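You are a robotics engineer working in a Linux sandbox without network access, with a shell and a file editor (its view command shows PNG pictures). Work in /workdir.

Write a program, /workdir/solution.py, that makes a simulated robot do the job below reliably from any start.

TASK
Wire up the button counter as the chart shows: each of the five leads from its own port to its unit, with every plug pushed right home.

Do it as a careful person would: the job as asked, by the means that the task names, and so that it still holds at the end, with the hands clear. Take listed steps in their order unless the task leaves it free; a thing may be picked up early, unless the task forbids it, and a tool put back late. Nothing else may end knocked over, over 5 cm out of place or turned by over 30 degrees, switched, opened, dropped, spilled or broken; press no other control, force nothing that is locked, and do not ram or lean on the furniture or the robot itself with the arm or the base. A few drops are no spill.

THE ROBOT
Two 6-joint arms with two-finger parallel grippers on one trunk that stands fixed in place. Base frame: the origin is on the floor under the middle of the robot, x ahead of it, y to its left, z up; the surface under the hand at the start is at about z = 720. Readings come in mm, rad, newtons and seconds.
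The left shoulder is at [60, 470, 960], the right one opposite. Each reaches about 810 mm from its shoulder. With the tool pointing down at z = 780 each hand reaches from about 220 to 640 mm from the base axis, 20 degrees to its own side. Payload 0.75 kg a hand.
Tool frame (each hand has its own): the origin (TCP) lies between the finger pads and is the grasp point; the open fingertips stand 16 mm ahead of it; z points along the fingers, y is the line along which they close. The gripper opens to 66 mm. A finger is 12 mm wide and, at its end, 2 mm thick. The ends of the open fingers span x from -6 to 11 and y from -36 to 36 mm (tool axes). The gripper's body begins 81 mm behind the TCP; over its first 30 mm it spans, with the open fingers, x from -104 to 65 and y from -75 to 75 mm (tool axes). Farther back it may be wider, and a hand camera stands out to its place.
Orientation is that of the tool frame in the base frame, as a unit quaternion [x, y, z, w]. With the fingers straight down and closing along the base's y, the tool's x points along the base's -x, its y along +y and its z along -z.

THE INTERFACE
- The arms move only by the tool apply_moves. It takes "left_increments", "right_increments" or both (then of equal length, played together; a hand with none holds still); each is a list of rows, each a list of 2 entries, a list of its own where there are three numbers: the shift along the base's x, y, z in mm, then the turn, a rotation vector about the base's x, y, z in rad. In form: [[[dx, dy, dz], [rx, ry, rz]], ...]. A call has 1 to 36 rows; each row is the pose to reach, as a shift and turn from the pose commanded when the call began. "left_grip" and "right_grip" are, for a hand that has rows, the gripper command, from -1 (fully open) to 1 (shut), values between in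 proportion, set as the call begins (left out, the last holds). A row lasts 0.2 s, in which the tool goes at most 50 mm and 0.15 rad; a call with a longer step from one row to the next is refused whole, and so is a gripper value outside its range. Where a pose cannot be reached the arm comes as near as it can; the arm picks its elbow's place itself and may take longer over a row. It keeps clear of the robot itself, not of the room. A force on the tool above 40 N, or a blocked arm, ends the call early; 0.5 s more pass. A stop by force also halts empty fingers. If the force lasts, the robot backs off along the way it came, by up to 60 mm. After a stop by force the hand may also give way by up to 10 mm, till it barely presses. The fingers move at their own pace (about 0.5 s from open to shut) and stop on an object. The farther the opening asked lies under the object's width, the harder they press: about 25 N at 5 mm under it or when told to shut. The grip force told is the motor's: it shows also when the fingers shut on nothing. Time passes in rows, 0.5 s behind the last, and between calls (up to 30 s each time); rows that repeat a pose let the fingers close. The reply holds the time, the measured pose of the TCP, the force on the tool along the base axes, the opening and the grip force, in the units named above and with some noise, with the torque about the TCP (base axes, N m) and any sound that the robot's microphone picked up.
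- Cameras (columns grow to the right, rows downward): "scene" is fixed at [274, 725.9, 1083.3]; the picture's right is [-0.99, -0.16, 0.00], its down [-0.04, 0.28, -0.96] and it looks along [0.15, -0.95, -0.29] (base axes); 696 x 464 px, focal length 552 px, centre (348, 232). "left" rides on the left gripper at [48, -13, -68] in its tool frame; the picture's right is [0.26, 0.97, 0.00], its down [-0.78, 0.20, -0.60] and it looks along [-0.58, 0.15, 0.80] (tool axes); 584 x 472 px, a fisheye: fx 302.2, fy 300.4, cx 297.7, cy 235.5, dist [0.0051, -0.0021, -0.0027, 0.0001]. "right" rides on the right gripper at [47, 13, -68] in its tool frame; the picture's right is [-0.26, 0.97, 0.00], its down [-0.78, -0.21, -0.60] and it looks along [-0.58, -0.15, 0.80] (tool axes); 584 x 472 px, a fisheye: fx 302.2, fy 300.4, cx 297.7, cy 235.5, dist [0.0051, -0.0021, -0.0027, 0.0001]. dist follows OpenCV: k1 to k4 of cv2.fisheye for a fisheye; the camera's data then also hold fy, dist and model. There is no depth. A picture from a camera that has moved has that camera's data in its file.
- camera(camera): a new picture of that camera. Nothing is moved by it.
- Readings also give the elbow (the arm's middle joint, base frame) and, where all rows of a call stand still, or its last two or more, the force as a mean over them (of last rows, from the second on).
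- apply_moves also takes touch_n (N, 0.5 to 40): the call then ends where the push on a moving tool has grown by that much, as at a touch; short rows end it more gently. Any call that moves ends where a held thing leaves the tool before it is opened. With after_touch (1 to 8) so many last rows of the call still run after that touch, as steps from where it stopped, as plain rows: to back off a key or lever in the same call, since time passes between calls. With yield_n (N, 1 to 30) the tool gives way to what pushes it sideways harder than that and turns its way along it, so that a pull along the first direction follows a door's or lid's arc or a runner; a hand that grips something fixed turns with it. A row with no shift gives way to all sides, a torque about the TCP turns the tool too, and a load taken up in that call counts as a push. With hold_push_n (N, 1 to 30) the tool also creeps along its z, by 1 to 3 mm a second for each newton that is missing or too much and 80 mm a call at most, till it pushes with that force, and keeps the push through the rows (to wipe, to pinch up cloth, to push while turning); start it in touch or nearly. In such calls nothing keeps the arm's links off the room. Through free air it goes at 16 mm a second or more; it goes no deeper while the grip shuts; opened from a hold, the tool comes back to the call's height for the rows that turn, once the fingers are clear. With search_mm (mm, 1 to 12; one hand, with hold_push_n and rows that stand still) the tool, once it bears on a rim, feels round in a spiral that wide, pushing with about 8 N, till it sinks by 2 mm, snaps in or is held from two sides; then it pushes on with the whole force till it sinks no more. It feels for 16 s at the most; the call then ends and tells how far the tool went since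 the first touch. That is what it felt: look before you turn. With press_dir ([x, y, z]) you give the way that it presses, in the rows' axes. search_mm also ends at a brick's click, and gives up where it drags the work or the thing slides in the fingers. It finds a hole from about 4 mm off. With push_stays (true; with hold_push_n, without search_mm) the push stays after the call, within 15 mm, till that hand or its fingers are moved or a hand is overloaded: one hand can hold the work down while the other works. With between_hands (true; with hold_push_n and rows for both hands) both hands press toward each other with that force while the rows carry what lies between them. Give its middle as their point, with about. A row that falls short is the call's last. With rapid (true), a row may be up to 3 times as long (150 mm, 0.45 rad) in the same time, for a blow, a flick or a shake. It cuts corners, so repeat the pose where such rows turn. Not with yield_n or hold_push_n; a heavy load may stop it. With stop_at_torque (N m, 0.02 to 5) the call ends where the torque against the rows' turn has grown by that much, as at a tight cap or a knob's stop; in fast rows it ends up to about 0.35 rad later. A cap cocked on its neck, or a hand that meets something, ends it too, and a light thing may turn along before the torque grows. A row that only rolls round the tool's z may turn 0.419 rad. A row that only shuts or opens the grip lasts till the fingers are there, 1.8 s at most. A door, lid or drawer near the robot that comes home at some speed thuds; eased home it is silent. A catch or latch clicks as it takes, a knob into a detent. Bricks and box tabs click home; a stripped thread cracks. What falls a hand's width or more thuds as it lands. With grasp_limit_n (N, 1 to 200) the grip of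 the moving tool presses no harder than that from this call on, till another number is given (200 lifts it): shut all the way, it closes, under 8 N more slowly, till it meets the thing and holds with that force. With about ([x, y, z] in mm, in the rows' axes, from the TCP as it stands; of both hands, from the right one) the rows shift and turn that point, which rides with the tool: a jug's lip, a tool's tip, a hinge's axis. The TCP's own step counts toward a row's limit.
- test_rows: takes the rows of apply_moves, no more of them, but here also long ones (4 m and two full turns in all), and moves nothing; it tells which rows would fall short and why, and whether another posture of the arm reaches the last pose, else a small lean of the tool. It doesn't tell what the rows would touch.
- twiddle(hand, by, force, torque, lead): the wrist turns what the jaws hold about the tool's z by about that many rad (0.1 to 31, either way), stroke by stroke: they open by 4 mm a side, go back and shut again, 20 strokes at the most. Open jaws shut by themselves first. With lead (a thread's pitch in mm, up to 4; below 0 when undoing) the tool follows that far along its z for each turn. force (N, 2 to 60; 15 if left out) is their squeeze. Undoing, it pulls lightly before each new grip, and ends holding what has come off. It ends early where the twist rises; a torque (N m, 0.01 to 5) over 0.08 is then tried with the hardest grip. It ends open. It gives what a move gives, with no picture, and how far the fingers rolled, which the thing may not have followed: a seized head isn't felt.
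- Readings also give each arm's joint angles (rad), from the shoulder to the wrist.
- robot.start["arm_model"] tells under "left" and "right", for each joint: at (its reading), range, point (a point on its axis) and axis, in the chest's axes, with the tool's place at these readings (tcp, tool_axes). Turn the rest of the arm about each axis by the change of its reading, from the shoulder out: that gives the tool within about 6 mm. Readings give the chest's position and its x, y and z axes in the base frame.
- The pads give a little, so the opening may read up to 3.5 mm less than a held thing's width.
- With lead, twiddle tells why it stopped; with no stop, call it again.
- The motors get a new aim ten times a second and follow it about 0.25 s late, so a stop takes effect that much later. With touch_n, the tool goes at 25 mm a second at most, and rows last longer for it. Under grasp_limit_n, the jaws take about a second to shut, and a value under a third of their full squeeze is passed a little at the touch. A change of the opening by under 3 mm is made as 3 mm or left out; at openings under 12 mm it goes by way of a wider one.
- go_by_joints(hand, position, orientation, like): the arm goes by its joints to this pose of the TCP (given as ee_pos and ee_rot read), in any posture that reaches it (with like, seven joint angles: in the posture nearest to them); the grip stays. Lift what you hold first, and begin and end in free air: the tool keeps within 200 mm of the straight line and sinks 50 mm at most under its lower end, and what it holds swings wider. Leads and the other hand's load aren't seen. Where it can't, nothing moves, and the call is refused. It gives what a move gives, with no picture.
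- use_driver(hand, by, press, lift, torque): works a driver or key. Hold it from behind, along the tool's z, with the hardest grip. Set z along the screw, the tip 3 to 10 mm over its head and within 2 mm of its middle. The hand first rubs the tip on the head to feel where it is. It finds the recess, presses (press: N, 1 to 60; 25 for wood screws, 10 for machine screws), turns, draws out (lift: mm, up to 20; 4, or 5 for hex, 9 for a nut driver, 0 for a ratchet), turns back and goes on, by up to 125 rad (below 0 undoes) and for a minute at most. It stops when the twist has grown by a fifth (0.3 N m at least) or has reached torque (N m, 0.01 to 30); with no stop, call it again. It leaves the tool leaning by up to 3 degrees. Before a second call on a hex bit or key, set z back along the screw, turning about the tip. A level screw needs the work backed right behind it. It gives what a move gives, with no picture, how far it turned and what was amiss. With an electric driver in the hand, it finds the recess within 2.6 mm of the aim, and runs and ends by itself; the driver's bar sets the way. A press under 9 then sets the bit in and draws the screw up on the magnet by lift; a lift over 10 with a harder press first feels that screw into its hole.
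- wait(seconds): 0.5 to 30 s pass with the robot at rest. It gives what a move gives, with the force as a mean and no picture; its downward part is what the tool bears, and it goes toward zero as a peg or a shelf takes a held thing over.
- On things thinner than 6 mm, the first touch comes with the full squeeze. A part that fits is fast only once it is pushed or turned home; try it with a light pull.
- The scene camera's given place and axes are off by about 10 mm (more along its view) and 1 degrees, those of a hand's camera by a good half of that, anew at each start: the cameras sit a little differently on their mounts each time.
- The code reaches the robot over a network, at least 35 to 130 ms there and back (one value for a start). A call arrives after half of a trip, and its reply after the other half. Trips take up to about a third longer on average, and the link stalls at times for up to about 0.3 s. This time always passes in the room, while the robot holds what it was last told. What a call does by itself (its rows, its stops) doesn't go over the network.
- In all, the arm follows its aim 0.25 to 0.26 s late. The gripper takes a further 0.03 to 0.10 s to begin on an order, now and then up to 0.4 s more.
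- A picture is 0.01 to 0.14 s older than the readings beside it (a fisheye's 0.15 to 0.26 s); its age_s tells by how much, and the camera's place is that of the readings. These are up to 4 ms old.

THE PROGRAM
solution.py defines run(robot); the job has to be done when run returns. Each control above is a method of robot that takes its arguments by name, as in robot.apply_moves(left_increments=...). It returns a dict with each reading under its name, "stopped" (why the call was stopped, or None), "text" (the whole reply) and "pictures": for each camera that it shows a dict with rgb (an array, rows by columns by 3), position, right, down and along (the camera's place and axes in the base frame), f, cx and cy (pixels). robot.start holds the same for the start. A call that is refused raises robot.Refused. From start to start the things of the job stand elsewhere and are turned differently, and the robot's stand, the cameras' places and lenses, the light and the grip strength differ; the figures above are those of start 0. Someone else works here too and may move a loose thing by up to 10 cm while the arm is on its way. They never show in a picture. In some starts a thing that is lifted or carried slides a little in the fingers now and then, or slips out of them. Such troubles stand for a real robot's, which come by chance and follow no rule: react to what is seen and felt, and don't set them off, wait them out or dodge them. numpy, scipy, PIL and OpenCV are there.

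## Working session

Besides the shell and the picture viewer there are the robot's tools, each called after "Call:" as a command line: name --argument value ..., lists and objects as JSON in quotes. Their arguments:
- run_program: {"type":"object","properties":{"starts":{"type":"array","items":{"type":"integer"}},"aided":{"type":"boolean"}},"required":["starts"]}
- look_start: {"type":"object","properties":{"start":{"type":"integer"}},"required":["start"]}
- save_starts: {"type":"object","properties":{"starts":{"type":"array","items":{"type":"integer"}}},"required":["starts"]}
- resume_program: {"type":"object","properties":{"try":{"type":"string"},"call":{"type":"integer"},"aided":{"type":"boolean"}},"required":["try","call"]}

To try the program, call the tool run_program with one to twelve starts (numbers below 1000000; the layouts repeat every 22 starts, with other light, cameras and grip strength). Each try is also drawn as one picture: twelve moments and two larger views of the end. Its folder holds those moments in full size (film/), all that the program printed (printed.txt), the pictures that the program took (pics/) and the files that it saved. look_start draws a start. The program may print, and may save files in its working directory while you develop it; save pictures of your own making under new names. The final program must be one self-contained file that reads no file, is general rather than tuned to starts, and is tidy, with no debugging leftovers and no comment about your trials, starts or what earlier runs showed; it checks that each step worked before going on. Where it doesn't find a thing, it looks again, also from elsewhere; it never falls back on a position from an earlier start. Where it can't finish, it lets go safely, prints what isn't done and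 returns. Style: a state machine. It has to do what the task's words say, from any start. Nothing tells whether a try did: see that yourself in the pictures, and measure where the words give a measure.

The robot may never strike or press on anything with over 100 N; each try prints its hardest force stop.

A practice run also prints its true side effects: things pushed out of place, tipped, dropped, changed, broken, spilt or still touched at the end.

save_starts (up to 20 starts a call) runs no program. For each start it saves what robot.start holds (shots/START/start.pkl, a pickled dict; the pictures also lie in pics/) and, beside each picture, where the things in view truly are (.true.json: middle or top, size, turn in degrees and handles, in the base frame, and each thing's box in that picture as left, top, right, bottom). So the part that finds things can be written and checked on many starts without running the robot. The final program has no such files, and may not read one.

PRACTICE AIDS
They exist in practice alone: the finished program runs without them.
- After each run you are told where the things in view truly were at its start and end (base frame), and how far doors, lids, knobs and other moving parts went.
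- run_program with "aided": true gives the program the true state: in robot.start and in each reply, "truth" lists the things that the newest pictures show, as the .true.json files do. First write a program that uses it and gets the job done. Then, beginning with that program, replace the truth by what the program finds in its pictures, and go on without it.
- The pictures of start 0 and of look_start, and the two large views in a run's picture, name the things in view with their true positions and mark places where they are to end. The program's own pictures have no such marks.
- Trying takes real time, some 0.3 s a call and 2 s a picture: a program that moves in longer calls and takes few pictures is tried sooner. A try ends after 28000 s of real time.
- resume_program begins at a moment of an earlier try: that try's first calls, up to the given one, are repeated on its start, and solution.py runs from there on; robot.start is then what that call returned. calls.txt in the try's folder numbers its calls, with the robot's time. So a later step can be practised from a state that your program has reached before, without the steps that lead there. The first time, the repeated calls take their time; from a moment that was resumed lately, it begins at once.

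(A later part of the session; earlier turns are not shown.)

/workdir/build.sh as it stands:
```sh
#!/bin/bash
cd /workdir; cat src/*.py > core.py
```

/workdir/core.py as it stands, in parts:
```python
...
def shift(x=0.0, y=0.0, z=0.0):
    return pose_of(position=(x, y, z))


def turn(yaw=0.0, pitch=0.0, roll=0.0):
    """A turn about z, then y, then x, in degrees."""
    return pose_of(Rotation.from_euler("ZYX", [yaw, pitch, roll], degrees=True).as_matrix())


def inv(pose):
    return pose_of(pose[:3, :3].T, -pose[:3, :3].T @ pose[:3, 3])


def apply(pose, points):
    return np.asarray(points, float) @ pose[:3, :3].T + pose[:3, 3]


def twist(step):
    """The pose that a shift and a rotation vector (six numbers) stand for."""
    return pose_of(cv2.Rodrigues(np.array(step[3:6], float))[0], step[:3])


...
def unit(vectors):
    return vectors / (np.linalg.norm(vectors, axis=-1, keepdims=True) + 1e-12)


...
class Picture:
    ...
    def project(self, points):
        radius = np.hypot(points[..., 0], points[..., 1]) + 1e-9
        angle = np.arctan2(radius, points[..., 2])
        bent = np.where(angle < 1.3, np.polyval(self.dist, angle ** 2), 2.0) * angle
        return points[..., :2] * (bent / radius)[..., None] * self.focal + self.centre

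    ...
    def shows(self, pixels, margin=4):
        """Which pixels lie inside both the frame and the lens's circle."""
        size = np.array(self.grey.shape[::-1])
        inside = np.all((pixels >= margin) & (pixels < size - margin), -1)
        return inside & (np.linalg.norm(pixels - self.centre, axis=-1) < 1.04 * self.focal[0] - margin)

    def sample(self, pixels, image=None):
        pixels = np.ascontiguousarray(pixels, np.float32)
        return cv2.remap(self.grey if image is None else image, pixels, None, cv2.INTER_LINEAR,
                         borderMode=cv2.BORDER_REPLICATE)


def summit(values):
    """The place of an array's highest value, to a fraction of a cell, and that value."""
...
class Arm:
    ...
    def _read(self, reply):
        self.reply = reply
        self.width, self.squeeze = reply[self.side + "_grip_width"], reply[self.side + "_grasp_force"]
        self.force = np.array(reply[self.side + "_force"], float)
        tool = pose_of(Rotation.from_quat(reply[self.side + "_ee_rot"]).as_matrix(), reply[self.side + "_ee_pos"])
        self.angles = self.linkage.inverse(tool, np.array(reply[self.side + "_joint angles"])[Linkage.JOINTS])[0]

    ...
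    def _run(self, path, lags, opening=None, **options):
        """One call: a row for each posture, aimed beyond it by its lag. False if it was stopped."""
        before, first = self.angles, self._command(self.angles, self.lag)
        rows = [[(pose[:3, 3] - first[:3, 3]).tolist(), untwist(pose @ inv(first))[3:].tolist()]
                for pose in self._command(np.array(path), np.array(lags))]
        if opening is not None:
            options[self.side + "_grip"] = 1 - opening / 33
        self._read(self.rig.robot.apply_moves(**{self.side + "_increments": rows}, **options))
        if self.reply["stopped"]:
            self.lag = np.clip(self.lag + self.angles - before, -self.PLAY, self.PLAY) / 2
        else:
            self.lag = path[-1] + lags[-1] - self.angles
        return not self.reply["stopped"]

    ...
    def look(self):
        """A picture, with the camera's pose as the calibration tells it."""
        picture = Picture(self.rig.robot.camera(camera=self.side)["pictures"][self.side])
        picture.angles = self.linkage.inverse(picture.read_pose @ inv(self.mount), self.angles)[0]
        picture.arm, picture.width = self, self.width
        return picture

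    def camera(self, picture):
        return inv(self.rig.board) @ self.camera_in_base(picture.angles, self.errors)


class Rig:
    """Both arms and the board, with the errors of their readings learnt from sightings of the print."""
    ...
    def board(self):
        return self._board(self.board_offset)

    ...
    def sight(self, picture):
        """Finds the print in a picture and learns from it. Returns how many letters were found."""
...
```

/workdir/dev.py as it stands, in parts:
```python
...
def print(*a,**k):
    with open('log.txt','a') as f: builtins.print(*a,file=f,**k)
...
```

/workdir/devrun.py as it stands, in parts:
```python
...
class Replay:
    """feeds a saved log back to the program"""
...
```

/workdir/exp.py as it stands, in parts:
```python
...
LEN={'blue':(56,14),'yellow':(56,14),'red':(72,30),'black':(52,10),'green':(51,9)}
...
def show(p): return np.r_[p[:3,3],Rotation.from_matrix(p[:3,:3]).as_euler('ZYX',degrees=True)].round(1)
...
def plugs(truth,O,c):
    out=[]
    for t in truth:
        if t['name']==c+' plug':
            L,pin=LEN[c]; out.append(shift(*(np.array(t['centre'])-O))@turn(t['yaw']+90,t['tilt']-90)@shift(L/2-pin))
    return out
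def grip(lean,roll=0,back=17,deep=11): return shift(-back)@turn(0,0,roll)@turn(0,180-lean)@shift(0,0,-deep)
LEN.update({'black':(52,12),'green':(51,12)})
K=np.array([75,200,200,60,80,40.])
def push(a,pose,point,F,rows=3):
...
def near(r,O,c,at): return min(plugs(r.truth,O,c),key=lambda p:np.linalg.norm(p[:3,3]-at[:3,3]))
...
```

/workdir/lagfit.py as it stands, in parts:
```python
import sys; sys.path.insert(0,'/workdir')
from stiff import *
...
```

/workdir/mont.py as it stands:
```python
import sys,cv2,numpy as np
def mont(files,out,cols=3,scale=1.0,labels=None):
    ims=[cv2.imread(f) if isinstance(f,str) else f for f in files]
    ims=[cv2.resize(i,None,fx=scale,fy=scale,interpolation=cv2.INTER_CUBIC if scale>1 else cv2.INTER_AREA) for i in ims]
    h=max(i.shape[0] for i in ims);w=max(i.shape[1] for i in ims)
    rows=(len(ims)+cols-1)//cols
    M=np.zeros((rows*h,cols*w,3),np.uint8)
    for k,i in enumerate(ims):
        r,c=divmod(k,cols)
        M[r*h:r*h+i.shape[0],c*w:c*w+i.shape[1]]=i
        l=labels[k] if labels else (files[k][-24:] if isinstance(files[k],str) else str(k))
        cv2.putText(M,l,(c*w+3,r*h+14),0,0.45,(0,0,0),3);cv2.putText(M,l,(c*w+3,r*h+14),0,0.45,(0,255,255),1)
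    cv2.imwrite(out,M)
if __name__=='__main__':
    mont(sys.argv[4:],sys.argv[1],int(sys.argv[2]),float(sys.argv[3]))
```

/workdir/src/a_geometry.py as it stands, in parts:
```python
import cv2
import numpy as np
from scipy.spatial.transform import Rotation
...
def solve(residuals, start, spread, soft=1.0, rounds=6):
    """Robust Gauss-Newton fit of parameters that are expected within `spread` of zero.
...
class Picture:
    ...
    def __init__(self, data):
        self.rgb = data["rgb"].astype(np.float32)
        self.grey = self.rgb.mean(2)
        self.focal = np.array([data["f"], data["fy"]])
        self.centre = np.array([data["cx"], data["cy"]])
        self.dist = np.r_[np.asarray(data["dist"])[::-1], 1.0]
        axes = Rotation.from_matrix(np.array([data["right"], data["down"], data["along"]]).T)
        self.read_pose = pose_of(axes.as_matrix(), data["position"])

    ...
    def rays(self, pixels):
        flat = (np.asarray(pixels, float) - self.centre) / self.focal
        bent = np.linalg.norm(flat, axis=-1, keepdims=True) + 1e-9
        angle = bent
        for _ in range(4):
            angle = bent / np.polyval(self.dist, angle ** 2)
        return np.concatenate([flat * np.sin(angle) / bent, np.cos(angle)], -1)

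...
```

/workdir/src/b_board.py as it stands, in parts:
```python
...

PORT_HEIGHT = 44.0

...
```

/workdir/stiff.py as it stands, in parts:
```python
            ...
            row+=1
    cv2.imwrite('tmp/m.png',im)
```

```bash
cd /workdir; cat > pfit.py <<'E'
import sys; sys.path.insert(0,'/workdir')
from exp import *
from mont import mont
from scipy.optimize import least_squares
def load(run):
    """all pictures of a run, with a calibration from all of them"""
    R=Replay(run); L=R.L
    class F: pass
    f=F(); f.start=L[0][2]; rig=Rig(f); A={a.side:a for a in rig.arms}; out=[]
    for n,(name,k,rep) in enumerate(L):
        if name=='apply_moves':
            for a in rig.arms: a._read(rep)
        if name=='camera' and k['camera'] in A:
            f.camera=lambda camera: rep; p=A[k['camera']].look(); p.n=n; p.truth=rep.get('truth'); p.letters=rig.sight(p); out.append(p)
    b=rig.board[:3,3]; O=np.array([495+50*round((b[0]-495)/50),50*round(b[1]/50),764])
    return rig,out,O
def outline(dims,eye):
    Lb,b,c,r,r1,r2,Lboot=dims[:7]
    half=np.array([Lb/2,b,c])-r; mid=np.array([-Lb/2,0,0]); P=[];N=[];D=[]
    e=eye-mid
    for k in range(3):
        i,j=(k+1)%3,(k+2)%3
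        for si in(-1,1):
            for sj in (-1,1):
                if (si*e[i]>half[i])!=(sj*e[j]>half[j]):
                    n=12 if k==0 else 6
                    p=np.zeros((n,3));p[:,k]=np.linspace(-.9,.9,n)*half[k];p[:,i]=si*half[i];p[:,j]=sj*half[j]
                    d=np.eye(3)[k];nn=unit(np.cross(d,p[0]-e));nn*=np.sign(nn@p[0])
                    P.append(p+mid+r*nn);N.append(np.tile(nn,(n,1)));D.append(np.tile(d,(n,1)))
    for s in(-1,1):
        t=np.linspace(.3,.9,5)[:,None];nn=s*unit(np.cross([1,0,0],eye))
        P.append(np.array([-1,0,0])*(Lb+t*Lboot)+nn*(r1+(r2-r1)*t));N.append(np.tile(nn,(5,1)));D.append(np.tile([1,0,0],(5,1)))
    return [np.vstack(x) for x in(P,N,D)]
HUE={'blue':(-.75,-.2,.95),'red':(1,-.5,-.5),'green':(-.7,.8,-.1),'yellow':(.65,.35,-1)}
def like(p,c):
    w=p.rgb/np.median(p.rgb[20:150,150:450].reshape(-1,3),0)
    if c=='black': return np.clip((0.5-w.max(2))/.25,0,1).astype(np.float32)
    ch=(w-w.mean(2,keepdims=True))/(w.mean(2,keepdims=True)+.05); h=unit(np.array(HUE[c])); al=ch@h
    return np.clip((al-1.2*np.linalg.norm(ch-al[...,None]*h,axis=2)-.1)/.3,0,1).astype(np.float32)
def edges(p,lk,V,P,N,D,reach):
    u=p.project(apply(V,P));t=unit(p.project(apply(V,P+.2*D))-u);n=np.c_[-t[:,1],t[:,0]]
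    n*=np.sign(((p.project(apply(V,P+.2*N))-u)*n).sum(1))[:,None]
    s=np.arange(-reach-3,reach+3.1,.5);px=u[:,None]+s[None,:,None]*n[:,None]
    L=p.sample(px,lk);C=sum(p.sample(px+k*t[:,None],p.rgb) for k in(-1,0,1))/3
    g=np.linalg.norm(C[:,8:-4]-C[:,4:-8],axis=2)*np.clip(L[:,:-12]-L[:,12:],0,1)
    o=[summit(x) for x in g];off=np.array([-reach+.5*x[0][0] for x in o]);sc=np.array([x[1] for x in o])
    return u+off[:,None]*n,n,(sc>10)&p.shows(u)&(np.abs(off)<reach)
if __name__=='__main__':
  ims=[]
  for run in sys.argv[1:]:
    rig,pics,O=load(run); print(run,rig.board[:3,3])
    for c in LEN:
        truth=[p for p in pics if p.arm.side=='right'][6].truth
        ps=plugs(truth,O,c)
        if not ps: continue
        P0=min(ps,key=lambda p:p[1,3])
        S=[(p,p.arm.camera(p)) for p in pics[13:] if np.linalg.norm(p.arm.camera(p)[:3,3]-P0[:3,3])<150]
        S=[(p,cam,like(p,c)) for p,cam in S if (lambda u:40<u[1]<230 and 200<u[0]<420)(p.project(apply(inv(cam),P0[:3,3])))]
        S=[s for s in S if np.linalg.norm(near(type('r',(),{'truth':s[0].truth}),O,c,P0)[:3,3]-P0[:3,3])<.5]
        d0=np.array([30,8.5 if c=='green' else 6.5,6,1.5,3.8,2.6,12]); x=np.zeros(4+6+6*len(S))
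        pose=lambda x: shift(*x[:3])@P0@turn(x[3]); dims=lambda x:d0+np.r_[x[4:10],0]
        cam=lambda x,i:S[i][1]@twist(x[10+6*i:16+6*i])
        for reach in [12,8,4,3,2]:
            ob=[]
            for i,(p,_,lk) in enumerate(S):
                V=inv(cam(x,i))@pose(x);eye=inv(V)[:3,3];ob.append((eye,)+edges(p,lk,V,*outline(dims(x),eye),reach))
            hs=dims(x)[:3]*[.5,1,1]-dims(x)[3]
            def res(y,full=True):
                r=[]
                for i,(eye,u,n,ok) in enumerate(ob):
                    P=outline(dims(y),eye)[0]
                    if len(P)!=len(u): P=outline(dims(x),eye)[0]
                    r.append(((S[i][0].project(apply(inv(cam(y,i))@pose(y),P))-u)*n).sum(1)[ok]/.3)
                r=np.concatenate(r); fs=max(1,reach-2)
                return np.r_[np.sign(r)*np.sqrt(fs**2*np.log1p((r/fs)**2)),y[:4]/5,y[4:10]/2,(y[10:].reshape(-1,6)/([.3]*3+[.001]*3)).ravel()] if full else r
            x=least_squares(res,x,x_scale=np.r_[np.ones(10),np.tile([1,1,1,.01,.01,.01],len(S))],max_nfev=8).x
        print(c,len(S),'pose',x[:4],'z',pose(x)[2,3].round(2),'dims',dims(x),'res',np.median(np.abs(res(x,False)*.3)).round(2),len(res(x,False)))
        for i in (0,len(S)-1):
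            p=S[i][0];V=inv(cam(x,i))@pose(x);im=cv2.resize(p.rgb.astype(np.uint8)[...,::-1],None,fx=3,fy=3,interpolation=cv2.INTER_CUBIC)
            P=outline(dims(x),inv(V)[:3,3])[0]; P=np.vstack([P,[[k,0,0] for k in range(0,LEN[c][1]+3,2)]])
            for q in p.project(apply(V,P)): cv2.circle(im,(int(q[0]*3+1.5),int(q[1]*3+1.5)),2,(255,0,255),-1)
            m=(p.project(apply(V,[-8,0,0]))*3).astype(int); ims.append(im[max(0,m[1]-230):m[1]+200,m[0]-200:m[0]+200])
  mont(ims[:10],'tmp/m.png',5,.9)
E
python3 pfit.py 012_start17 012_start9
```

```text
012_start17 [495.34 -50.02 765.91]
blue 5 pose [-1.7   0.14 -1.45 -0.37] z -39.45 dims [31.91  6.44  6.06  2.73  4.28  2.39 12.  ] res 0.18 232
yellow 3 pose [-1.32 -0.08 -2.02 -0.3 ] z -40.02 dims [31.83  6.48  6.1   2.59  4.12  2.4  12.  ] res 0.1 144
red 6 pose [-0.63  0.18 -1.02  0.05] z -39.02 dims [31.98  6.47  6.3   3.28  4.09  2.39 12.  ] res 0.11 271
black 3 pose [-1.08 -1.79 -0.75 -0.14] z -38.75 dims [31.11  6.11  6.19  2.06  4.12  2.46 12.  ] res 0.1 147
green 5 pose [-1.1  -1.88 -1.19 -0.31] z -39.19 dims [30.82  8.04  5.73  1.54  4.25  2.5  12.  ] res 0.24 250
012_start9 [503.24 -51.69 769.18]
blue 4 pose [-2.1  -0.39 -1.92 -0.22] z -39.92 dims [31.58  6.34  5.87  2.34  4.19  2.45 12.  ] res 0.11 201
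yellow 6 pose [-2.    0.02 -1.76  0.53] z -39.76 dims [31.88  6.47  6.06  2.76  4.05  2.39 12.  ] res 0.13 276
red 1 pose [-1.62  0.95 -0.29 -0.13] z -38.29 dims [30.15  5.74  6.61  1.8   4.22  2.38 12.  ] res 0.15 50
black 5 pose [-1.6  -1.19 -1.33  0.3 ] z -39.33 dims [30.73  6.09  5.87  1.84  4.16  2.4  12.  ] res 0.17 239
green 6 pose [-1.51 -2.26 -1.6   0.49] z -39.6 dims [31.36  8.28  5.93  2.35  4.26  2.44 12.  ] res 0.15 303
```

View /workdir/tmp/m.png

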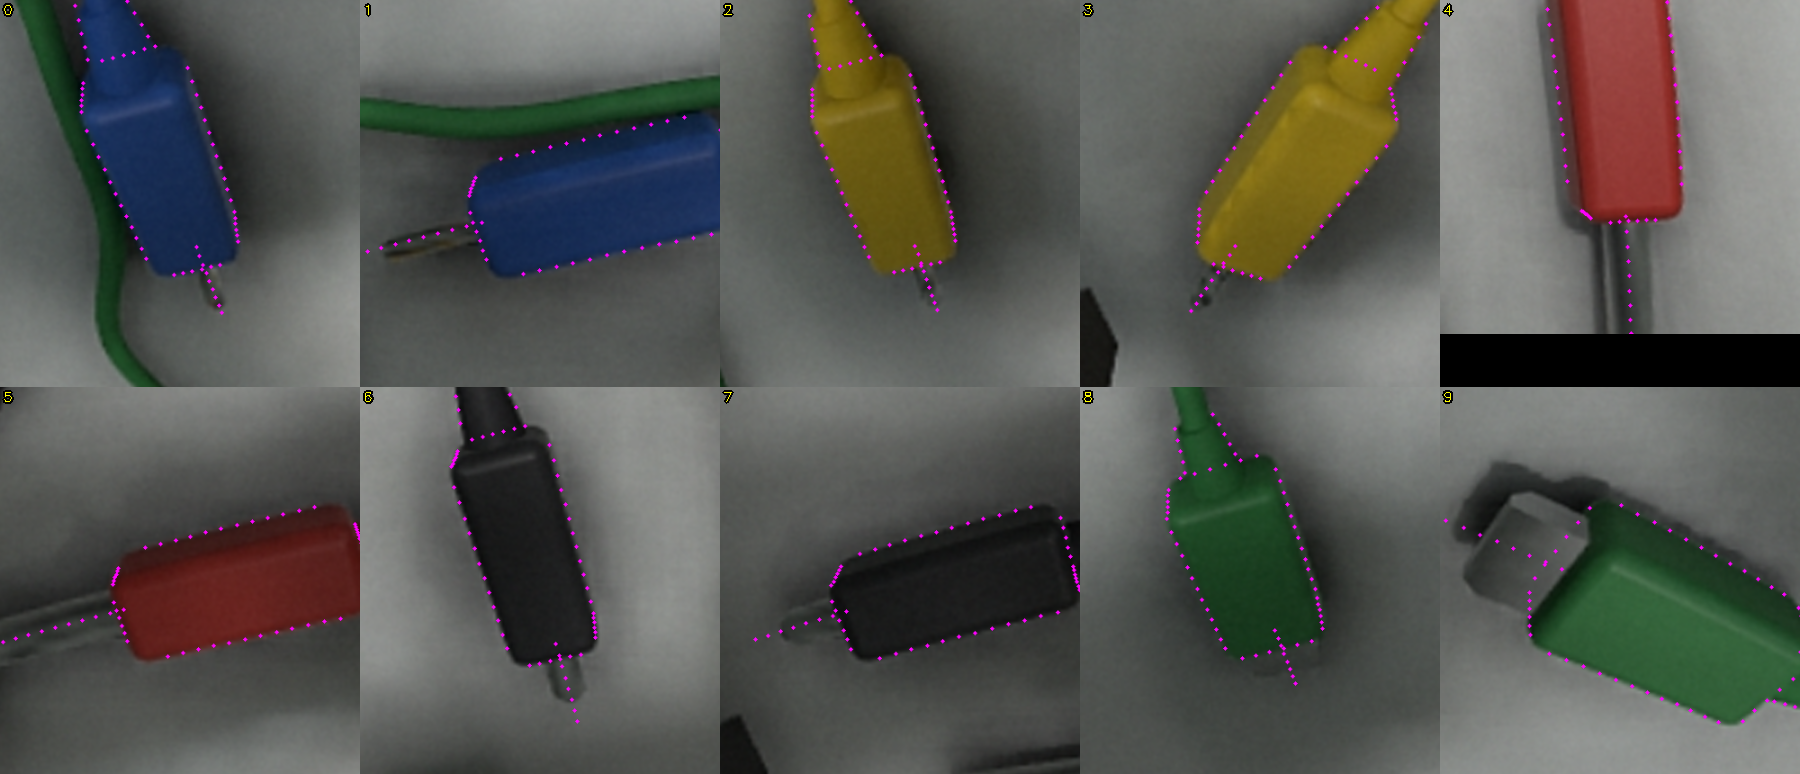

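```bash
cd /workdir; sed -i 's/^PORT_HEIGHT = 44.0/PORT_HEIGHT = 45.5/' src/b_board.py; cat > src/d_plugs.py <<'E'


# ---------------------------------------------------------------- the leads
# Plug frame: the origin is the middle of the body's front, where the pin starts; x runs along the pin.

BODY_LENGTH, BODY_HEIGHT, BODY_ROUNDING = 31.7, 12.0, 2.4
LYING = BODY_HEIGHT / 2 - PORT_HEIGHT


class Lead(NamedTuple):
    colour: str
    hue: tuple
    width: float
    pin: float
    length: float
    ports: dict


# The wiring as the chart gives it: each lead's two sockets, left one first, with their places along the fronts.
LEADS = [
    Lead("blue", (-0.75, -0.2, 0.95), 12.9, 14, 330, {"gate": 194.8, "GATE": 80.0}),
    Lead("red", (1.0, -0.5, -0.5), 12.9, 30, 480, {"feeder": 344.0, "FEEDER": 40.0}),
    Lead("black", (), 12.6, 10, 560, {"POWER": 0.0, "battery": -374.2}),
    Lead("green", (-0.7, 0.8, -0.1), 16.8, 9, 440, {"PRINT": -40.0, "label printer": -267.6}),
    Lead("yellow", (0.65, 0.35, -1.0), 12.9, 14, 300, {"START": -80.0, "start key": -167.8}),
]


def tint(picture, lead):
    """How much each pixel looks like a lead's colour, from 0 to 1."""
    if lead.colour not in picture.tints:
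        pixels = picture.rgb[::4, ::4].reshape(-1, 3)
        greyish = pixels[np.ptp(pixels, axis=1) < 0.3 * pixels.max(1)]
        bright = greyish[greyish.sum(1) > np.percentile(greyish.sum(1), 70)]
        light = picture.rgb / np.median(bright, axis=0)
        if lead.hue:
            grey = light.mean(2, keepdims=True)
            chroma, hue = (light - grey) / (grey + 0.05), unit(np.array(lead.hue))
            along = chroma @ hue
            likeness = (along - 1.2 * np.linalg.norm(chroma - along[..., None] * hue, axis=2) - 0.1) / 0.25
        else:
            around = cv2.blur(cv2.dilate(light.min(2), np.ones((41, 41))), (21, 21))
            likeness = np.minimum((0.6 - light.max(2) / np.clip(around, 0.4, 1.1)) / 0.2,
                                  (0.14 - np.ptp(light, axis=2)) / 0.05)
        picture.tints[lead.colour] = np.clip(likeness, 0, 1).astype(np.float32)
    return picture.tints[lead.colour]


def outline(lead, eye, held):
    """Points on a plug's outline as seen from `eye`, with the outward direction at each."""
    half = np.array([BODY_LENGTH, lead.width, BODY_HEIGHT]) / 2 - BODY_ROUNDING
    middle = np.array([-BODY_LENGTH / 2, 0, 0])
    seen_from, points, normals = eye - middle, [], []
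    for along, i, j in ((0, 1, 2), (1, 2, 0), (2, 0, 1)):
        for side_i, side_j in ((-1, -1), (-1, 1), (1, -1), (1, 1)):
            if (side_i * seen_from[i] > half[i]) == (side_j * seen_from[j] > half[j]):
                continue
            corner = np.roll([0, side_i, side_j], along) * half
            shares = np.linspace(-0.9, 0.9, 12 if along == 0 else 6)
            if along == 0 and held and side_i * seen_from[1] > 0:
                shares = np.linspace(-1, -0.7, 4)
            if along == 1 and side_j < 0 and side_i < 0:
                shares = np.array([-1, -0.9, 0.9, 1])
            normal = unit(np.cross(np.eye(3)[along], corner - seen_from))
            normal *= np.sign(normal @ corner)
            points.append(middle + corner + np.outer(shares, np.eye(3)[along] * half) + BODY_ROUNDING * normal)
            normals.append(np.tile(normal, (len(shares), 1)))
    back = np.linspace(5, 9.5, 4)[:, None]
    for normal in unit(np.cross([[1, 0, 0], [-1, 0, 0]], eye)):
        points.append((BODY_LENGTH + back) * [-1, 0, 0] + normal * (4.15 - 0.145 * back))
        normals.append(np.tile(normal, (len(back), 1)))
    return np.vstack(points), np.vstack(normals)


def find_edges(picture, lead, view, points, normals, reach):
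    """Seeks the rim of a lead's colour across an outline. Returns pixels, outward directions and which were found."""
    seen = apply(view, points)
    pixels = picture.project(seen)
    along = np.cross(seen, normals @ view[:3, :3].T)
    along = unit(picture.project(seen + 0.2 * unit(along)) - pixels)
    outward = along[:, ::-1] * [-1, 1]
    outward *= np.sign(((picture.project(apply(view, points + 0.2 * normals)) - pixels) * outward).sum(1))[:, None]
    line = pixels[:, None] + np.arange(-reach - 3, reach + 3.1, 0.5)[:, None] * outward[:, None]
    colour = sum(picture.sample(line + k * along[:, None], picture.rgb) for k in (-1, 0, 1)) / 3
    likeness = picture.sample(line, tint(picture, lead))
    falls = np.clip(2 * (likeness[:, :-12] - likeness[:, 12:]) - 0.4, 0, 1)
    peaks = [summit(row) for row in np.linalg.norm(colour[:, 8:-4] - colour[:, 4:-8], axis=2) * falls]
    offset = np.array([place[0] / 2 - reach for place, _ in peaks])
    found = (np.array([height for _, height in peaks]) > 10) & (np.abs(offset) < reach) & picture.shows(pixels)
    return pixels + offset[:, None] * outward, outward, found


def fit_plug(picture, camera, lead, guess, spread, held=False):
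    """Fits a plug's outline in a picture, starting from a guess that is off by about `spread` (mm, rad).

    Returns its pose, in the frame of `camera` and `guess`, and the share of its outline that was seen there.
    """
    step, middle = np.zeros(6), shift(-BODY_LENGTH / 2)

    def plug(x):
        return guess @ middle @ twist(x) @ inv(middle)

    scale = picture.focal[0] / np.linalg.norm(apply(inv(camera) @ guess, middle[:3, 3]))
    for reach in np.maximum(np.round(np.array([5, 3.5, 2, 1, 0.6]) * scale), 2):
        view = inv(camera) @ plug(step)
        points, normals = outline(lead, inv(view)[:3, 3], held)
        pixels, outward, found = find_edges(picture, lead, view, points, normals, reach)
        if found.sum() < 8:
            return guess, 0.0
        noise = max(0.35, 0.15 * reach)
        step, _, misfit = solve(
            lambda x: ((picture.project(apply(inv(camera) @ plug(x), points)) - pixels) * outward).sum(1)[found] / noise,
            step, spread, soft=2.0, rounds=3)
    return plug(step), float((misfit * noise < 0.9).sum() / len(points))


def table_map(picture, camera, image, centre, radius, height=LYING + 3):
    """An image laid flat on the table around a pose, in cells of 1 mm; its rows run along that pose's y."""
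    x, y = np.meshgrid(*[np.arange(-radius, radius + 1.0)] * 2)
    points = apply(centre, np.stack([x, y, 0 * x], -1))
    points[..., 2] = height
    pixels = picture.project(apply(inv(camera), points))
    return picture.sample(pixels, image) * (picture.shows(pixels) & (points[..., 0] < -4))


def plug_pattern(lead, degrees):
    """Weights that answer to a plug seen from above: its colour on body and boot, none beside or before it."""
    x, y = np.meshgrid(*[np.arange(-32, 33.0)] * 2)
    angle = np.radians(degrees)
    along, across = x * np.cos(angle) + y * np.sin(angle), np.abs(y * np.cos(angle) - x * np.sin(angle))
    half = lead.width / 2
    parts = [((np.abs(along) < 14) & (across < half - 1), 0.75), ((along < -17) & (along > -29) & (across < 2.5), 0.25),
             ((np.abs(along) < 28) & (across > half + 2.5) & (across < half + 6), -0.6),
             ((along > 19) & (along < 26) & (across < 4), -0.3)]
    return sum(part * (weight / part.sum()) for part, weight in parts).astype(np.float32)


def find_plugs(picture, camera, lead, around, radius):
    """The plugs of a lead that a picture shows lying within `radius` of a place, best seen first."""
    colour = table_map(picture, camera, tint(picture, lead), shift(*around[:2]), radius + 32)
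    thick = cv2.blur(colour, (9, 9)) - 0.6 * cv2.blur(colour, (41, 41))
    patterns, plugs = [plug_pattern(lead, degrees) for degrees in range(0, 360, 10)], []
    padded = np.pad(colour, 46)
    for _ in range(8):
        row, column = np.unravel_index(np.argmax(thick), thick.shape)
        if thick[row, column] < 0.45:
            break
        cv2.circle(thick, (int(column), int(row)), 18, 0, -1)
        patch = padded[row:row + 93, column:column + 93]
        place, score = summit(np.array([cv2.matchTemplate(patch, pattern, cv2.TM_CCORR) for pattern in patterns]))
        if score < 0.55:
            continue
        x, y = np.array(around[:2]) + [column, row] + place[:0:-1] - 14 - radius - 32
        guess = shift(x, y, LYING) @ turn(10 * place[0]) @ shift(BODY_LENGTH / 2)
        pose, share = fit_plug(picture, camera, lead, guess, [4, 4, 1.5, 0.08, 0.05, 0.15])
        if share > 0.5 and all(np.linalg.norm(pose[:3, 3] - other[:3, 3]) > 9 for other, _ in plugs):
            plugs.append((pose, share))
    return sorted(plugs, key=lambda plug: -plug[1])
E
python3 - <<'E'
s=open('/workdir/src/a_geometry.py').read()
s=s.replace("import cv2\n","from typing import NamedTuple\n\nimport cv2\n",1)
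s=s.replace("        self.grey = self.rgb.mean(2)\n","        self.grey, self.tints = self.rgb.mean(2), {}\n")
open('/workdir/src/a_geometry.py','w').write(s)
s=open('/workdir/exp.py').read()
s=s.replace("O=np.array([495+50*round((b[0]-495)/50),50*round(b[1]/50),764])","O=np.array([496.7+50*round((b[0]-497)/50),50*round(b[1]/50),765.5])").replace("LEN.update({'black':(52,12),'green':(51,12)})\n","")
open('/workdir/exp.py','w').write(s)
s=open('/workdir/pfit.py').read()
s=s.replace("O=np.array([495+50*round((b[0]-495)/50),50*round(b[1]/50),764])","O=np.array([496.7+50*round((b[0]-497)/50),50*round(b[1]/50),765.5])")
open('/workdir/pfit.py','w').write(s)
E
./build.sh; cat > tfind.py <<'E'
import sys; sys.path.insert(0,'/workdir')
import pfit,core,time
from exp import *
from mont import mont
def draw(p,cam,lead,P,im,k=1,held=False):
    V=inv(cam)@P; pts=core.outline(lead,inv(V)[:3,3],held)[0]
    for q in p.project(apply(V,np.vstack([pts,[[lead.pin,0,0]]]))): cv2.circle(im,(int((q[0]+.5)*k),int((q[1]+.5)*k)),1,(255,0,255),-1)
if __name__=='__main__':
  for run in sys.argv[1:]:
    rig,pics,O=pfit.load(run); t=time.time(); E=[];miss=0;false=0
    for p in pics:
        cam=p.arm.camera(p); s=''
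        at=cam[:3,3]+cam[:3,:3]@p.rays([298,110])*((LYING-cam[2,3])/(cam[:3,:3]@p.rays([298,110]))[2])
        for lead in LEADS:
            T=plugs(p.truth,O,lead.colour)
            for P,sh in find_plugs(p,cam,lead,at,200):
                d=min([show(inv(Q)@P) for Q in T],key=lambda d:np.linalg.norm(d[:3]),default=np.ones(6)*99)
                bad=np.linalg.norm(d[:3])>5 or abs(d[3])>6
                if bad: s+=' BAD %s %s %.2f %s'%(lead.colour,show(P)[:4],sh,d)
                else: E.append(np.r_[d,sh,np.linalg.norm(cam[:3,3]-P[:3,3])]); s+=' %s%.1f'%(lead.colour[:3],sh)
        print(p.n,p.arm.side[0],s)
    E=np.array(E); print((time.time()-t)/len(pics),E.mean(0),E.std(0))
E
python3 tfind.py 012_start17 012_start9
```

```text
3 r  blu0.7 BAD yellow [-39.8 146.7 -35.7  81.7] 0.89 [-8.9  5.7  3.8 -2.3  2.3  3.2] BAD yellow [ -79.4 -214.3  -34.6  -92.5] 0.76 [-8.1 -5.1  4.9  3.5  1.  -4.2] BAD yellow [-42.8 110.5 -36.6 -87.9] 0.62 [ -45.2    4.9    2.9 -171.9    7.6    1.5]
5 r  yel0.9
7 r  yel0.9
9 r  blu0.9 BAD red [-203.3 -295.3  -35.4  -94.6] 0.83 [-13.8   2.    4.1  -1.6   1.8  -9.1]
11 r  BAD yellow [-38.6 148.4 -37.1  82.2] 0.87 [-7.1  4.6  2.4 -1.8  1.9 -1.6]
13 r  gre1.0 BAD green [-124.8 -415.7  -38.9   90.9] 0.59 [-31.8   0.2   0.6 179.9   1.2  -1.2] yel0.5
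16 l  BAD yellow [-41.9 154.3 -34.9  97.9] 0.82 [-1.5  8.6  4.6 13.9 -8.6 -7.2]
18 l  gre0.8 yel0.8
20 l  yel0.8
22 l  blu0.8 yel0.8 BAD yellow [-37.4 119.1 -40.  -87.9] 0.59 [ -36.     0.4   -0.5 -171.9    9.   -15.4]
24 l  yel0.7
26 l  BAD yellow [-38.6 160.6 -35.3  85. ] 0.71 [ 5.1  5.9  4.2  1.   0.  -1.9]
29 r  blu0.8 red0.8 bla0.9 BAD black [ -92.9 -217.6  -39.4 -109.6] 0.52 [-119.5  154.5    0.1  -22.6   -2.7    8.7] gre1.0
32 r  gre0.9 yel1.0
35 r  gre0.7 yel0.7
38 r  yel1.0
42 r  gre0.8
45 r  gre1.0
48 r  gre0.9
51 r  gre0.9
54 r  gre0.7
58 r  gre0.8 BAD yellow [ -80.1 -228.3  -36.2  -96.7] 0.73 [ 5.9 -4.3  3.3 -0.7  0.9  5.7] BAD yellow [ -71.  -189.1  -40.1   72.4] 0.57 [-34.    0.6  -0.6 168.4  10.1   4. ]
61 r  BAD red [-203.3 -277.6  -39.7   88.1] 0.57 [ -31.5    1.1   -0.2 -178.9   -3.6    2.1] bla0.9
64 r  red0.8 bla0.8 gre0.9
67 r  bla0.9
71 r  red0.8 bla0.6
74 r  red0.9
77 r  red0.9 gre0.9
80 r  red0.9 bla0.9
84 r  blu0.9 red0.8 BAD yellow [ -74.6 -228.3  -42.3  -93.6] 0.70 [ 5.3  1.2 -2.8  2.4  5.8 -7.7]
87 r  blu0.9 red0.9 BAD black [-235.8 -337.3  -36.1  -78.4] 0.78 [-7.4  5.5  3.4  8.6 -4.5  3.4] yel0.9 BAD yellow [ -71.8 -190.4  -38.7   83.9] 0.73 [-32.7  -0.    0.8 179.9  -0.8  -0.2]
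90 r  blu0.9
93 r  blu0.7
96 r  blu0.8
0.7899884125765633 [  0.35   0.32  -0.27  -0.23  -0.2   -0.91   0.84 184.37] [ 1.33  1.03  1.05  0.76  1.42  3.15  0.1  89.71]
3 r  BAD yellow [-36.3 131.6 -36.1  81.7] 0.89 [-8.1  5.4  3.4 -1.3  2.2 -0.6] BAD yellow [ -76.4 -230.6  -35.7  -94.6] 0.83 [-7.8 -4.   3.8  2.4  2.4 -2.8]
5 r  blu0.7 BAD blue [-115.5   48.   -39.4   81.7] 0.69 [-32.1  -0.3   0.1 179.7  -4.2  -7.8] yel0.8
7 r  yel0.9
9 r  red0.8
11 r  BAD yellow [-36.8 130.8 -36.1  80.3] 0.72 [-8.9  5.8  3.4 -2.7  0.6 -0.5]
13 r 
16 l  gre0.9 yel0.8
18 l  blu0.8 BAD blue [-115.4   47.4  -41.2   82.3] 0.61 [ -31.6   -0.1   -1.7 -179.7    0.5   -3.4] yel0.8
20 l  gre0.9 BAD yellow [-36.2 140.9 -34.2  88.2] 0.77 [ 1.2  6.4  5.3  5.2 -3.9  4. ]
22 l  bla0.9 BAD black [-131.3  211.8  -39.3  -93.7] 0.52 [ -45.3   -0.9    0.2 -178.7    3.3   -5.4] yel0.8
24 l  BAD green [-38.6 261.7 -39.3  79.3] 0.65 [-4.9  1.9  0.2 -0.7  1.5 -2.1] yel0.8
26 l  blu0.9 gre0.8 BAD yellow [-35.2 146.3 -35.   85. ] 0.75 [ 6.7  6.1  4.5  2.  -0.4 -5.2]
29 r  red0.9 bla0.9 gre0.9 yel0.8
32 r  BAD red [-218.8 -264.1  -44.5  -95.2] 0.76 [-0.8 -7.  -5.  -4.2  2.6 -8.2] BAD red [-208.5 -258.4  -38.7  -81.8] 0.56 [-6.6  3.2  0.8  9.2 -5.1  3.2] bla0.8 gre0.7 yel0.9
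35 r  bla0.7 yel0.9
38 r  gre1.0 yel0.9
42 r  bla0.9 gre0.9 yel0.8 BAD yellow [ -70.  -207.8  -40.7   83.4] 0.77 [ -31.3   -0.5   -1.2 -179.6    0.9   -0. ]
45 r  BAD black [-177.2 -370.5  -34.9  -98.3] 0.54 [-10.8   3.    4.6  -3.3  -2.6   5.9] gre1.0 yel0.7
48 r  gre0.9 yel0.7
51 r  gre0.8 yel0.6 BAD yellow [ -82.4 -206.3  -34.8  104.9] 0.52 [ -31.2  -12.9    4.7 -158.1   -7.5    6.2]
54 r  gre0.9 BAD yellow [ -70.  -207.4  -39.4   82.3] 0.74 [-31.7  -0.4   0.1 179.3   1.  -10.9] yel0.7
58 r  bla0.8
61 r  bla0.9
64 r  bla0.9
67 r  bla0.7
70 r  BAD black [-184.5 -386.8  -34.9  -95.1] 0.59 [ 6.1 -2.8  4.6 -0.1  1.3  4.2] gre0.7 BAD green [-114.8 -213.1  -41.    76.8] 0.70 [-35.    1.7  -1.5 176.8   3.6   0.9] BAD yellow [ -69.  -206.9  -40.1   79.4] 0.69 [-32.3   0.4  -0.6 176.4   1.5   1.7]
74 r  bla0.7 gre0.7
77 r  BAD black [-184.9 -381.4  -32.5  -96. ] 0.62 [ 0.8 -3.7  7.  -1.  -0.9 -2.4] gre0.7
80 r  bla0.7 BAD black [-185.4 -381.1  -29.8  -96.4] 0.59 [ 0.5 -4.3  9.7 -1.4 -3.4  9.2] gre0.8
83 r  red0.8 gre0.8 BAD yellow [ -78.2 -238.5  -37.6 -103.6] 0.79 [ 0.2 -4.8  1.9 -6.6 -2.7 -2. ]
87 r  blu0.9
90 r  blu0.9
93 r  blu0.9
96 r  blu0.9
99 r  blu0.9 BAD yellow [-33.6 133.6 -37.3  71.4] 0.54 [ -5.7   2.9   2.2 -11.6  -1.5   3.9]
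0.7863581929888044 [ -0.     0.13  -0.79   0.09   0.41   0.01   0.82 168.7 ] [ 1.15  1.07  0.98  1.28  1.44  3.4   0.09 81.22]
```

```bash
cd /workdir; cat > tmp/t.py <<'E'
import sys; sys.path.insert(0,'/workdir')
import pfit,core,time
from exp import *
for run in ['012_start17','012_start9','010_start3','011_start14']:
    rig,pics,O=pfit.load(run); S={l.colour:[] for l in LEADS}; S['wood']=[]
    for p in pics:
        cam=p.arm.camera(p)
        pixels = p.rgb[::4, ::4].reshape(-1, 3); greyish = pixels[np.ptp(pixels, axis=1) < 0.3 * pixels.max(1)]
        w=np.median(greyish[greyish.sum(1) > np.percentile(greyish.sum(1), 70)],axis=0); light=p.rgb/w
        for lead in LEADS:
            for P in plugs(p.truth,O,lead.colour):
                if np.linalg.norm(cam[:3,3]-P[:3,3])>260: continue
                u=p.project(apply(inv(cam)@P,[[[x,y,6] for x in (-22,-16,-10) for y in(-2,2)]]))
                if p.shows(u).all() and u[...,1].max()<175: S[lead.colour].append(p.sample(u,light)[0].mean(0))
        u=p.project(apply(inv(cam),[[[-5,y,-34] for y in range(-380,380,20)]]))
        for q,c in zip(u[0],p.sample(u,light)[0]):
            if p.shows(q) and q[1]<160 and c[0]>1.3*c[2]: S['wood'].append(c)
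    print(run,w)
    for k,v in S.items():
        if not v: continue
        v=np.array(v); g=v.mean(1,keepdims=True); ch=(v-g)/(g+.05); print(' ',k,len(v),np.median(ch,0),ch.std(0),'grey',np.percentile(g,[5,50,95]))
E
python3 tmp/t.py
```

```text
012_start17 [165. 167. 165.]
  blue 2 [-0.45 -0.11  0.56] [0.01 0.   0.01] grey [0.28 0.29 0.31]
  red 3 [ 0.71 -0.32 -0.39] [0.08 0.03 0.05] grey [0.25 0.42 0.61]
  black 3 [-0.01 -0.    0.01] [0. 0. 0.] grey [0.18 0.18 0.2 ]
  green 6 [-0.29  0.45 -0.17] [0.03 0.03 0.01] grey [0.27 0.36 0.52]
  yellow 10 [ 0.44  0.22 -0.66] [0.02 0.02 0.03] grey [0.47 0.79 0.93]
  wood 151 [ 0.24  0.02 -0.27] [0.02 0.01 0.02] grey [0.28 0.39 0.48]
012_start9 [145. 155. 158.]
  blue 4 [-0.44 -0.12  0.56] [0.03 0.   0.03] grey [0.32 0.38 0.56]
  red 1 [ 0.65 -0.31 -0.35] [0. 0. 0.] grey [0.36 0.36 0.36]
  black 8 [-0.02 -0.01  0.03] [0.01 0.01 0.01] grey [0.15 0.25 0.3 ]
  green 12 [-0.29  0.44 -0.15] [0.02 0.02 0.  ] grey [0.31 0.5  0.55]
  yellow 16 [ 0.45  0.22 -0.67] [0.07 0.04 0.11] grey [0.43 0.79 0.87]
  wood 155 [ 0.24  0.02 -0.26] [0.02 0.01 0.02] grey [0.27 0.38 0.46]
010_start3 [190. 180. 171.]
  blue 9 [-0.44 -0.12  0.56] [0.05 0.01 0.06] grey [0.35 0.49 0.55]
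  red 1 [ 0.75 -0.34 -0.41] [0. 0. 0.] grey [0.29 0.29 0.29]
  black 1 [-0.02  0.01  0.01] [0. 0. 0.] grey [0.14 0.14 0.14]
  green 10 [-0.27  0.44 -0.16] [0.02 0.03 0.01] grey [0.31 0.55 0.67]
  yellow 9 [ 0.43  0.22 -0.64] [0.03 0.01 0.03] grey [0.46 0.56 1.13]
  wood 229 [ 0.24  0.02 -0.26] [0.05 0.04 0.08] grey [0.28 0.43 0.54]
011_start14 [164. 165. 161.]
  blue 4 [-0.41 -0.12  0.53] [0.03 0.   0.03] grey [0.28 0.33 0.51]
  black 2 [-0.01  0.    0.01] [0.01 0.   0.  ] grey [0.22 0.24 0.26]
  yellow 4 [ 0.43  0.22 -0.65] [0.03 0.02 0.05] grey [0.55 0.69 0.82]
  wood 60 [ 0.24  0.02 -0.26] [0.02 0.01 0.02] grey [0.33 0.41 0.57]
```

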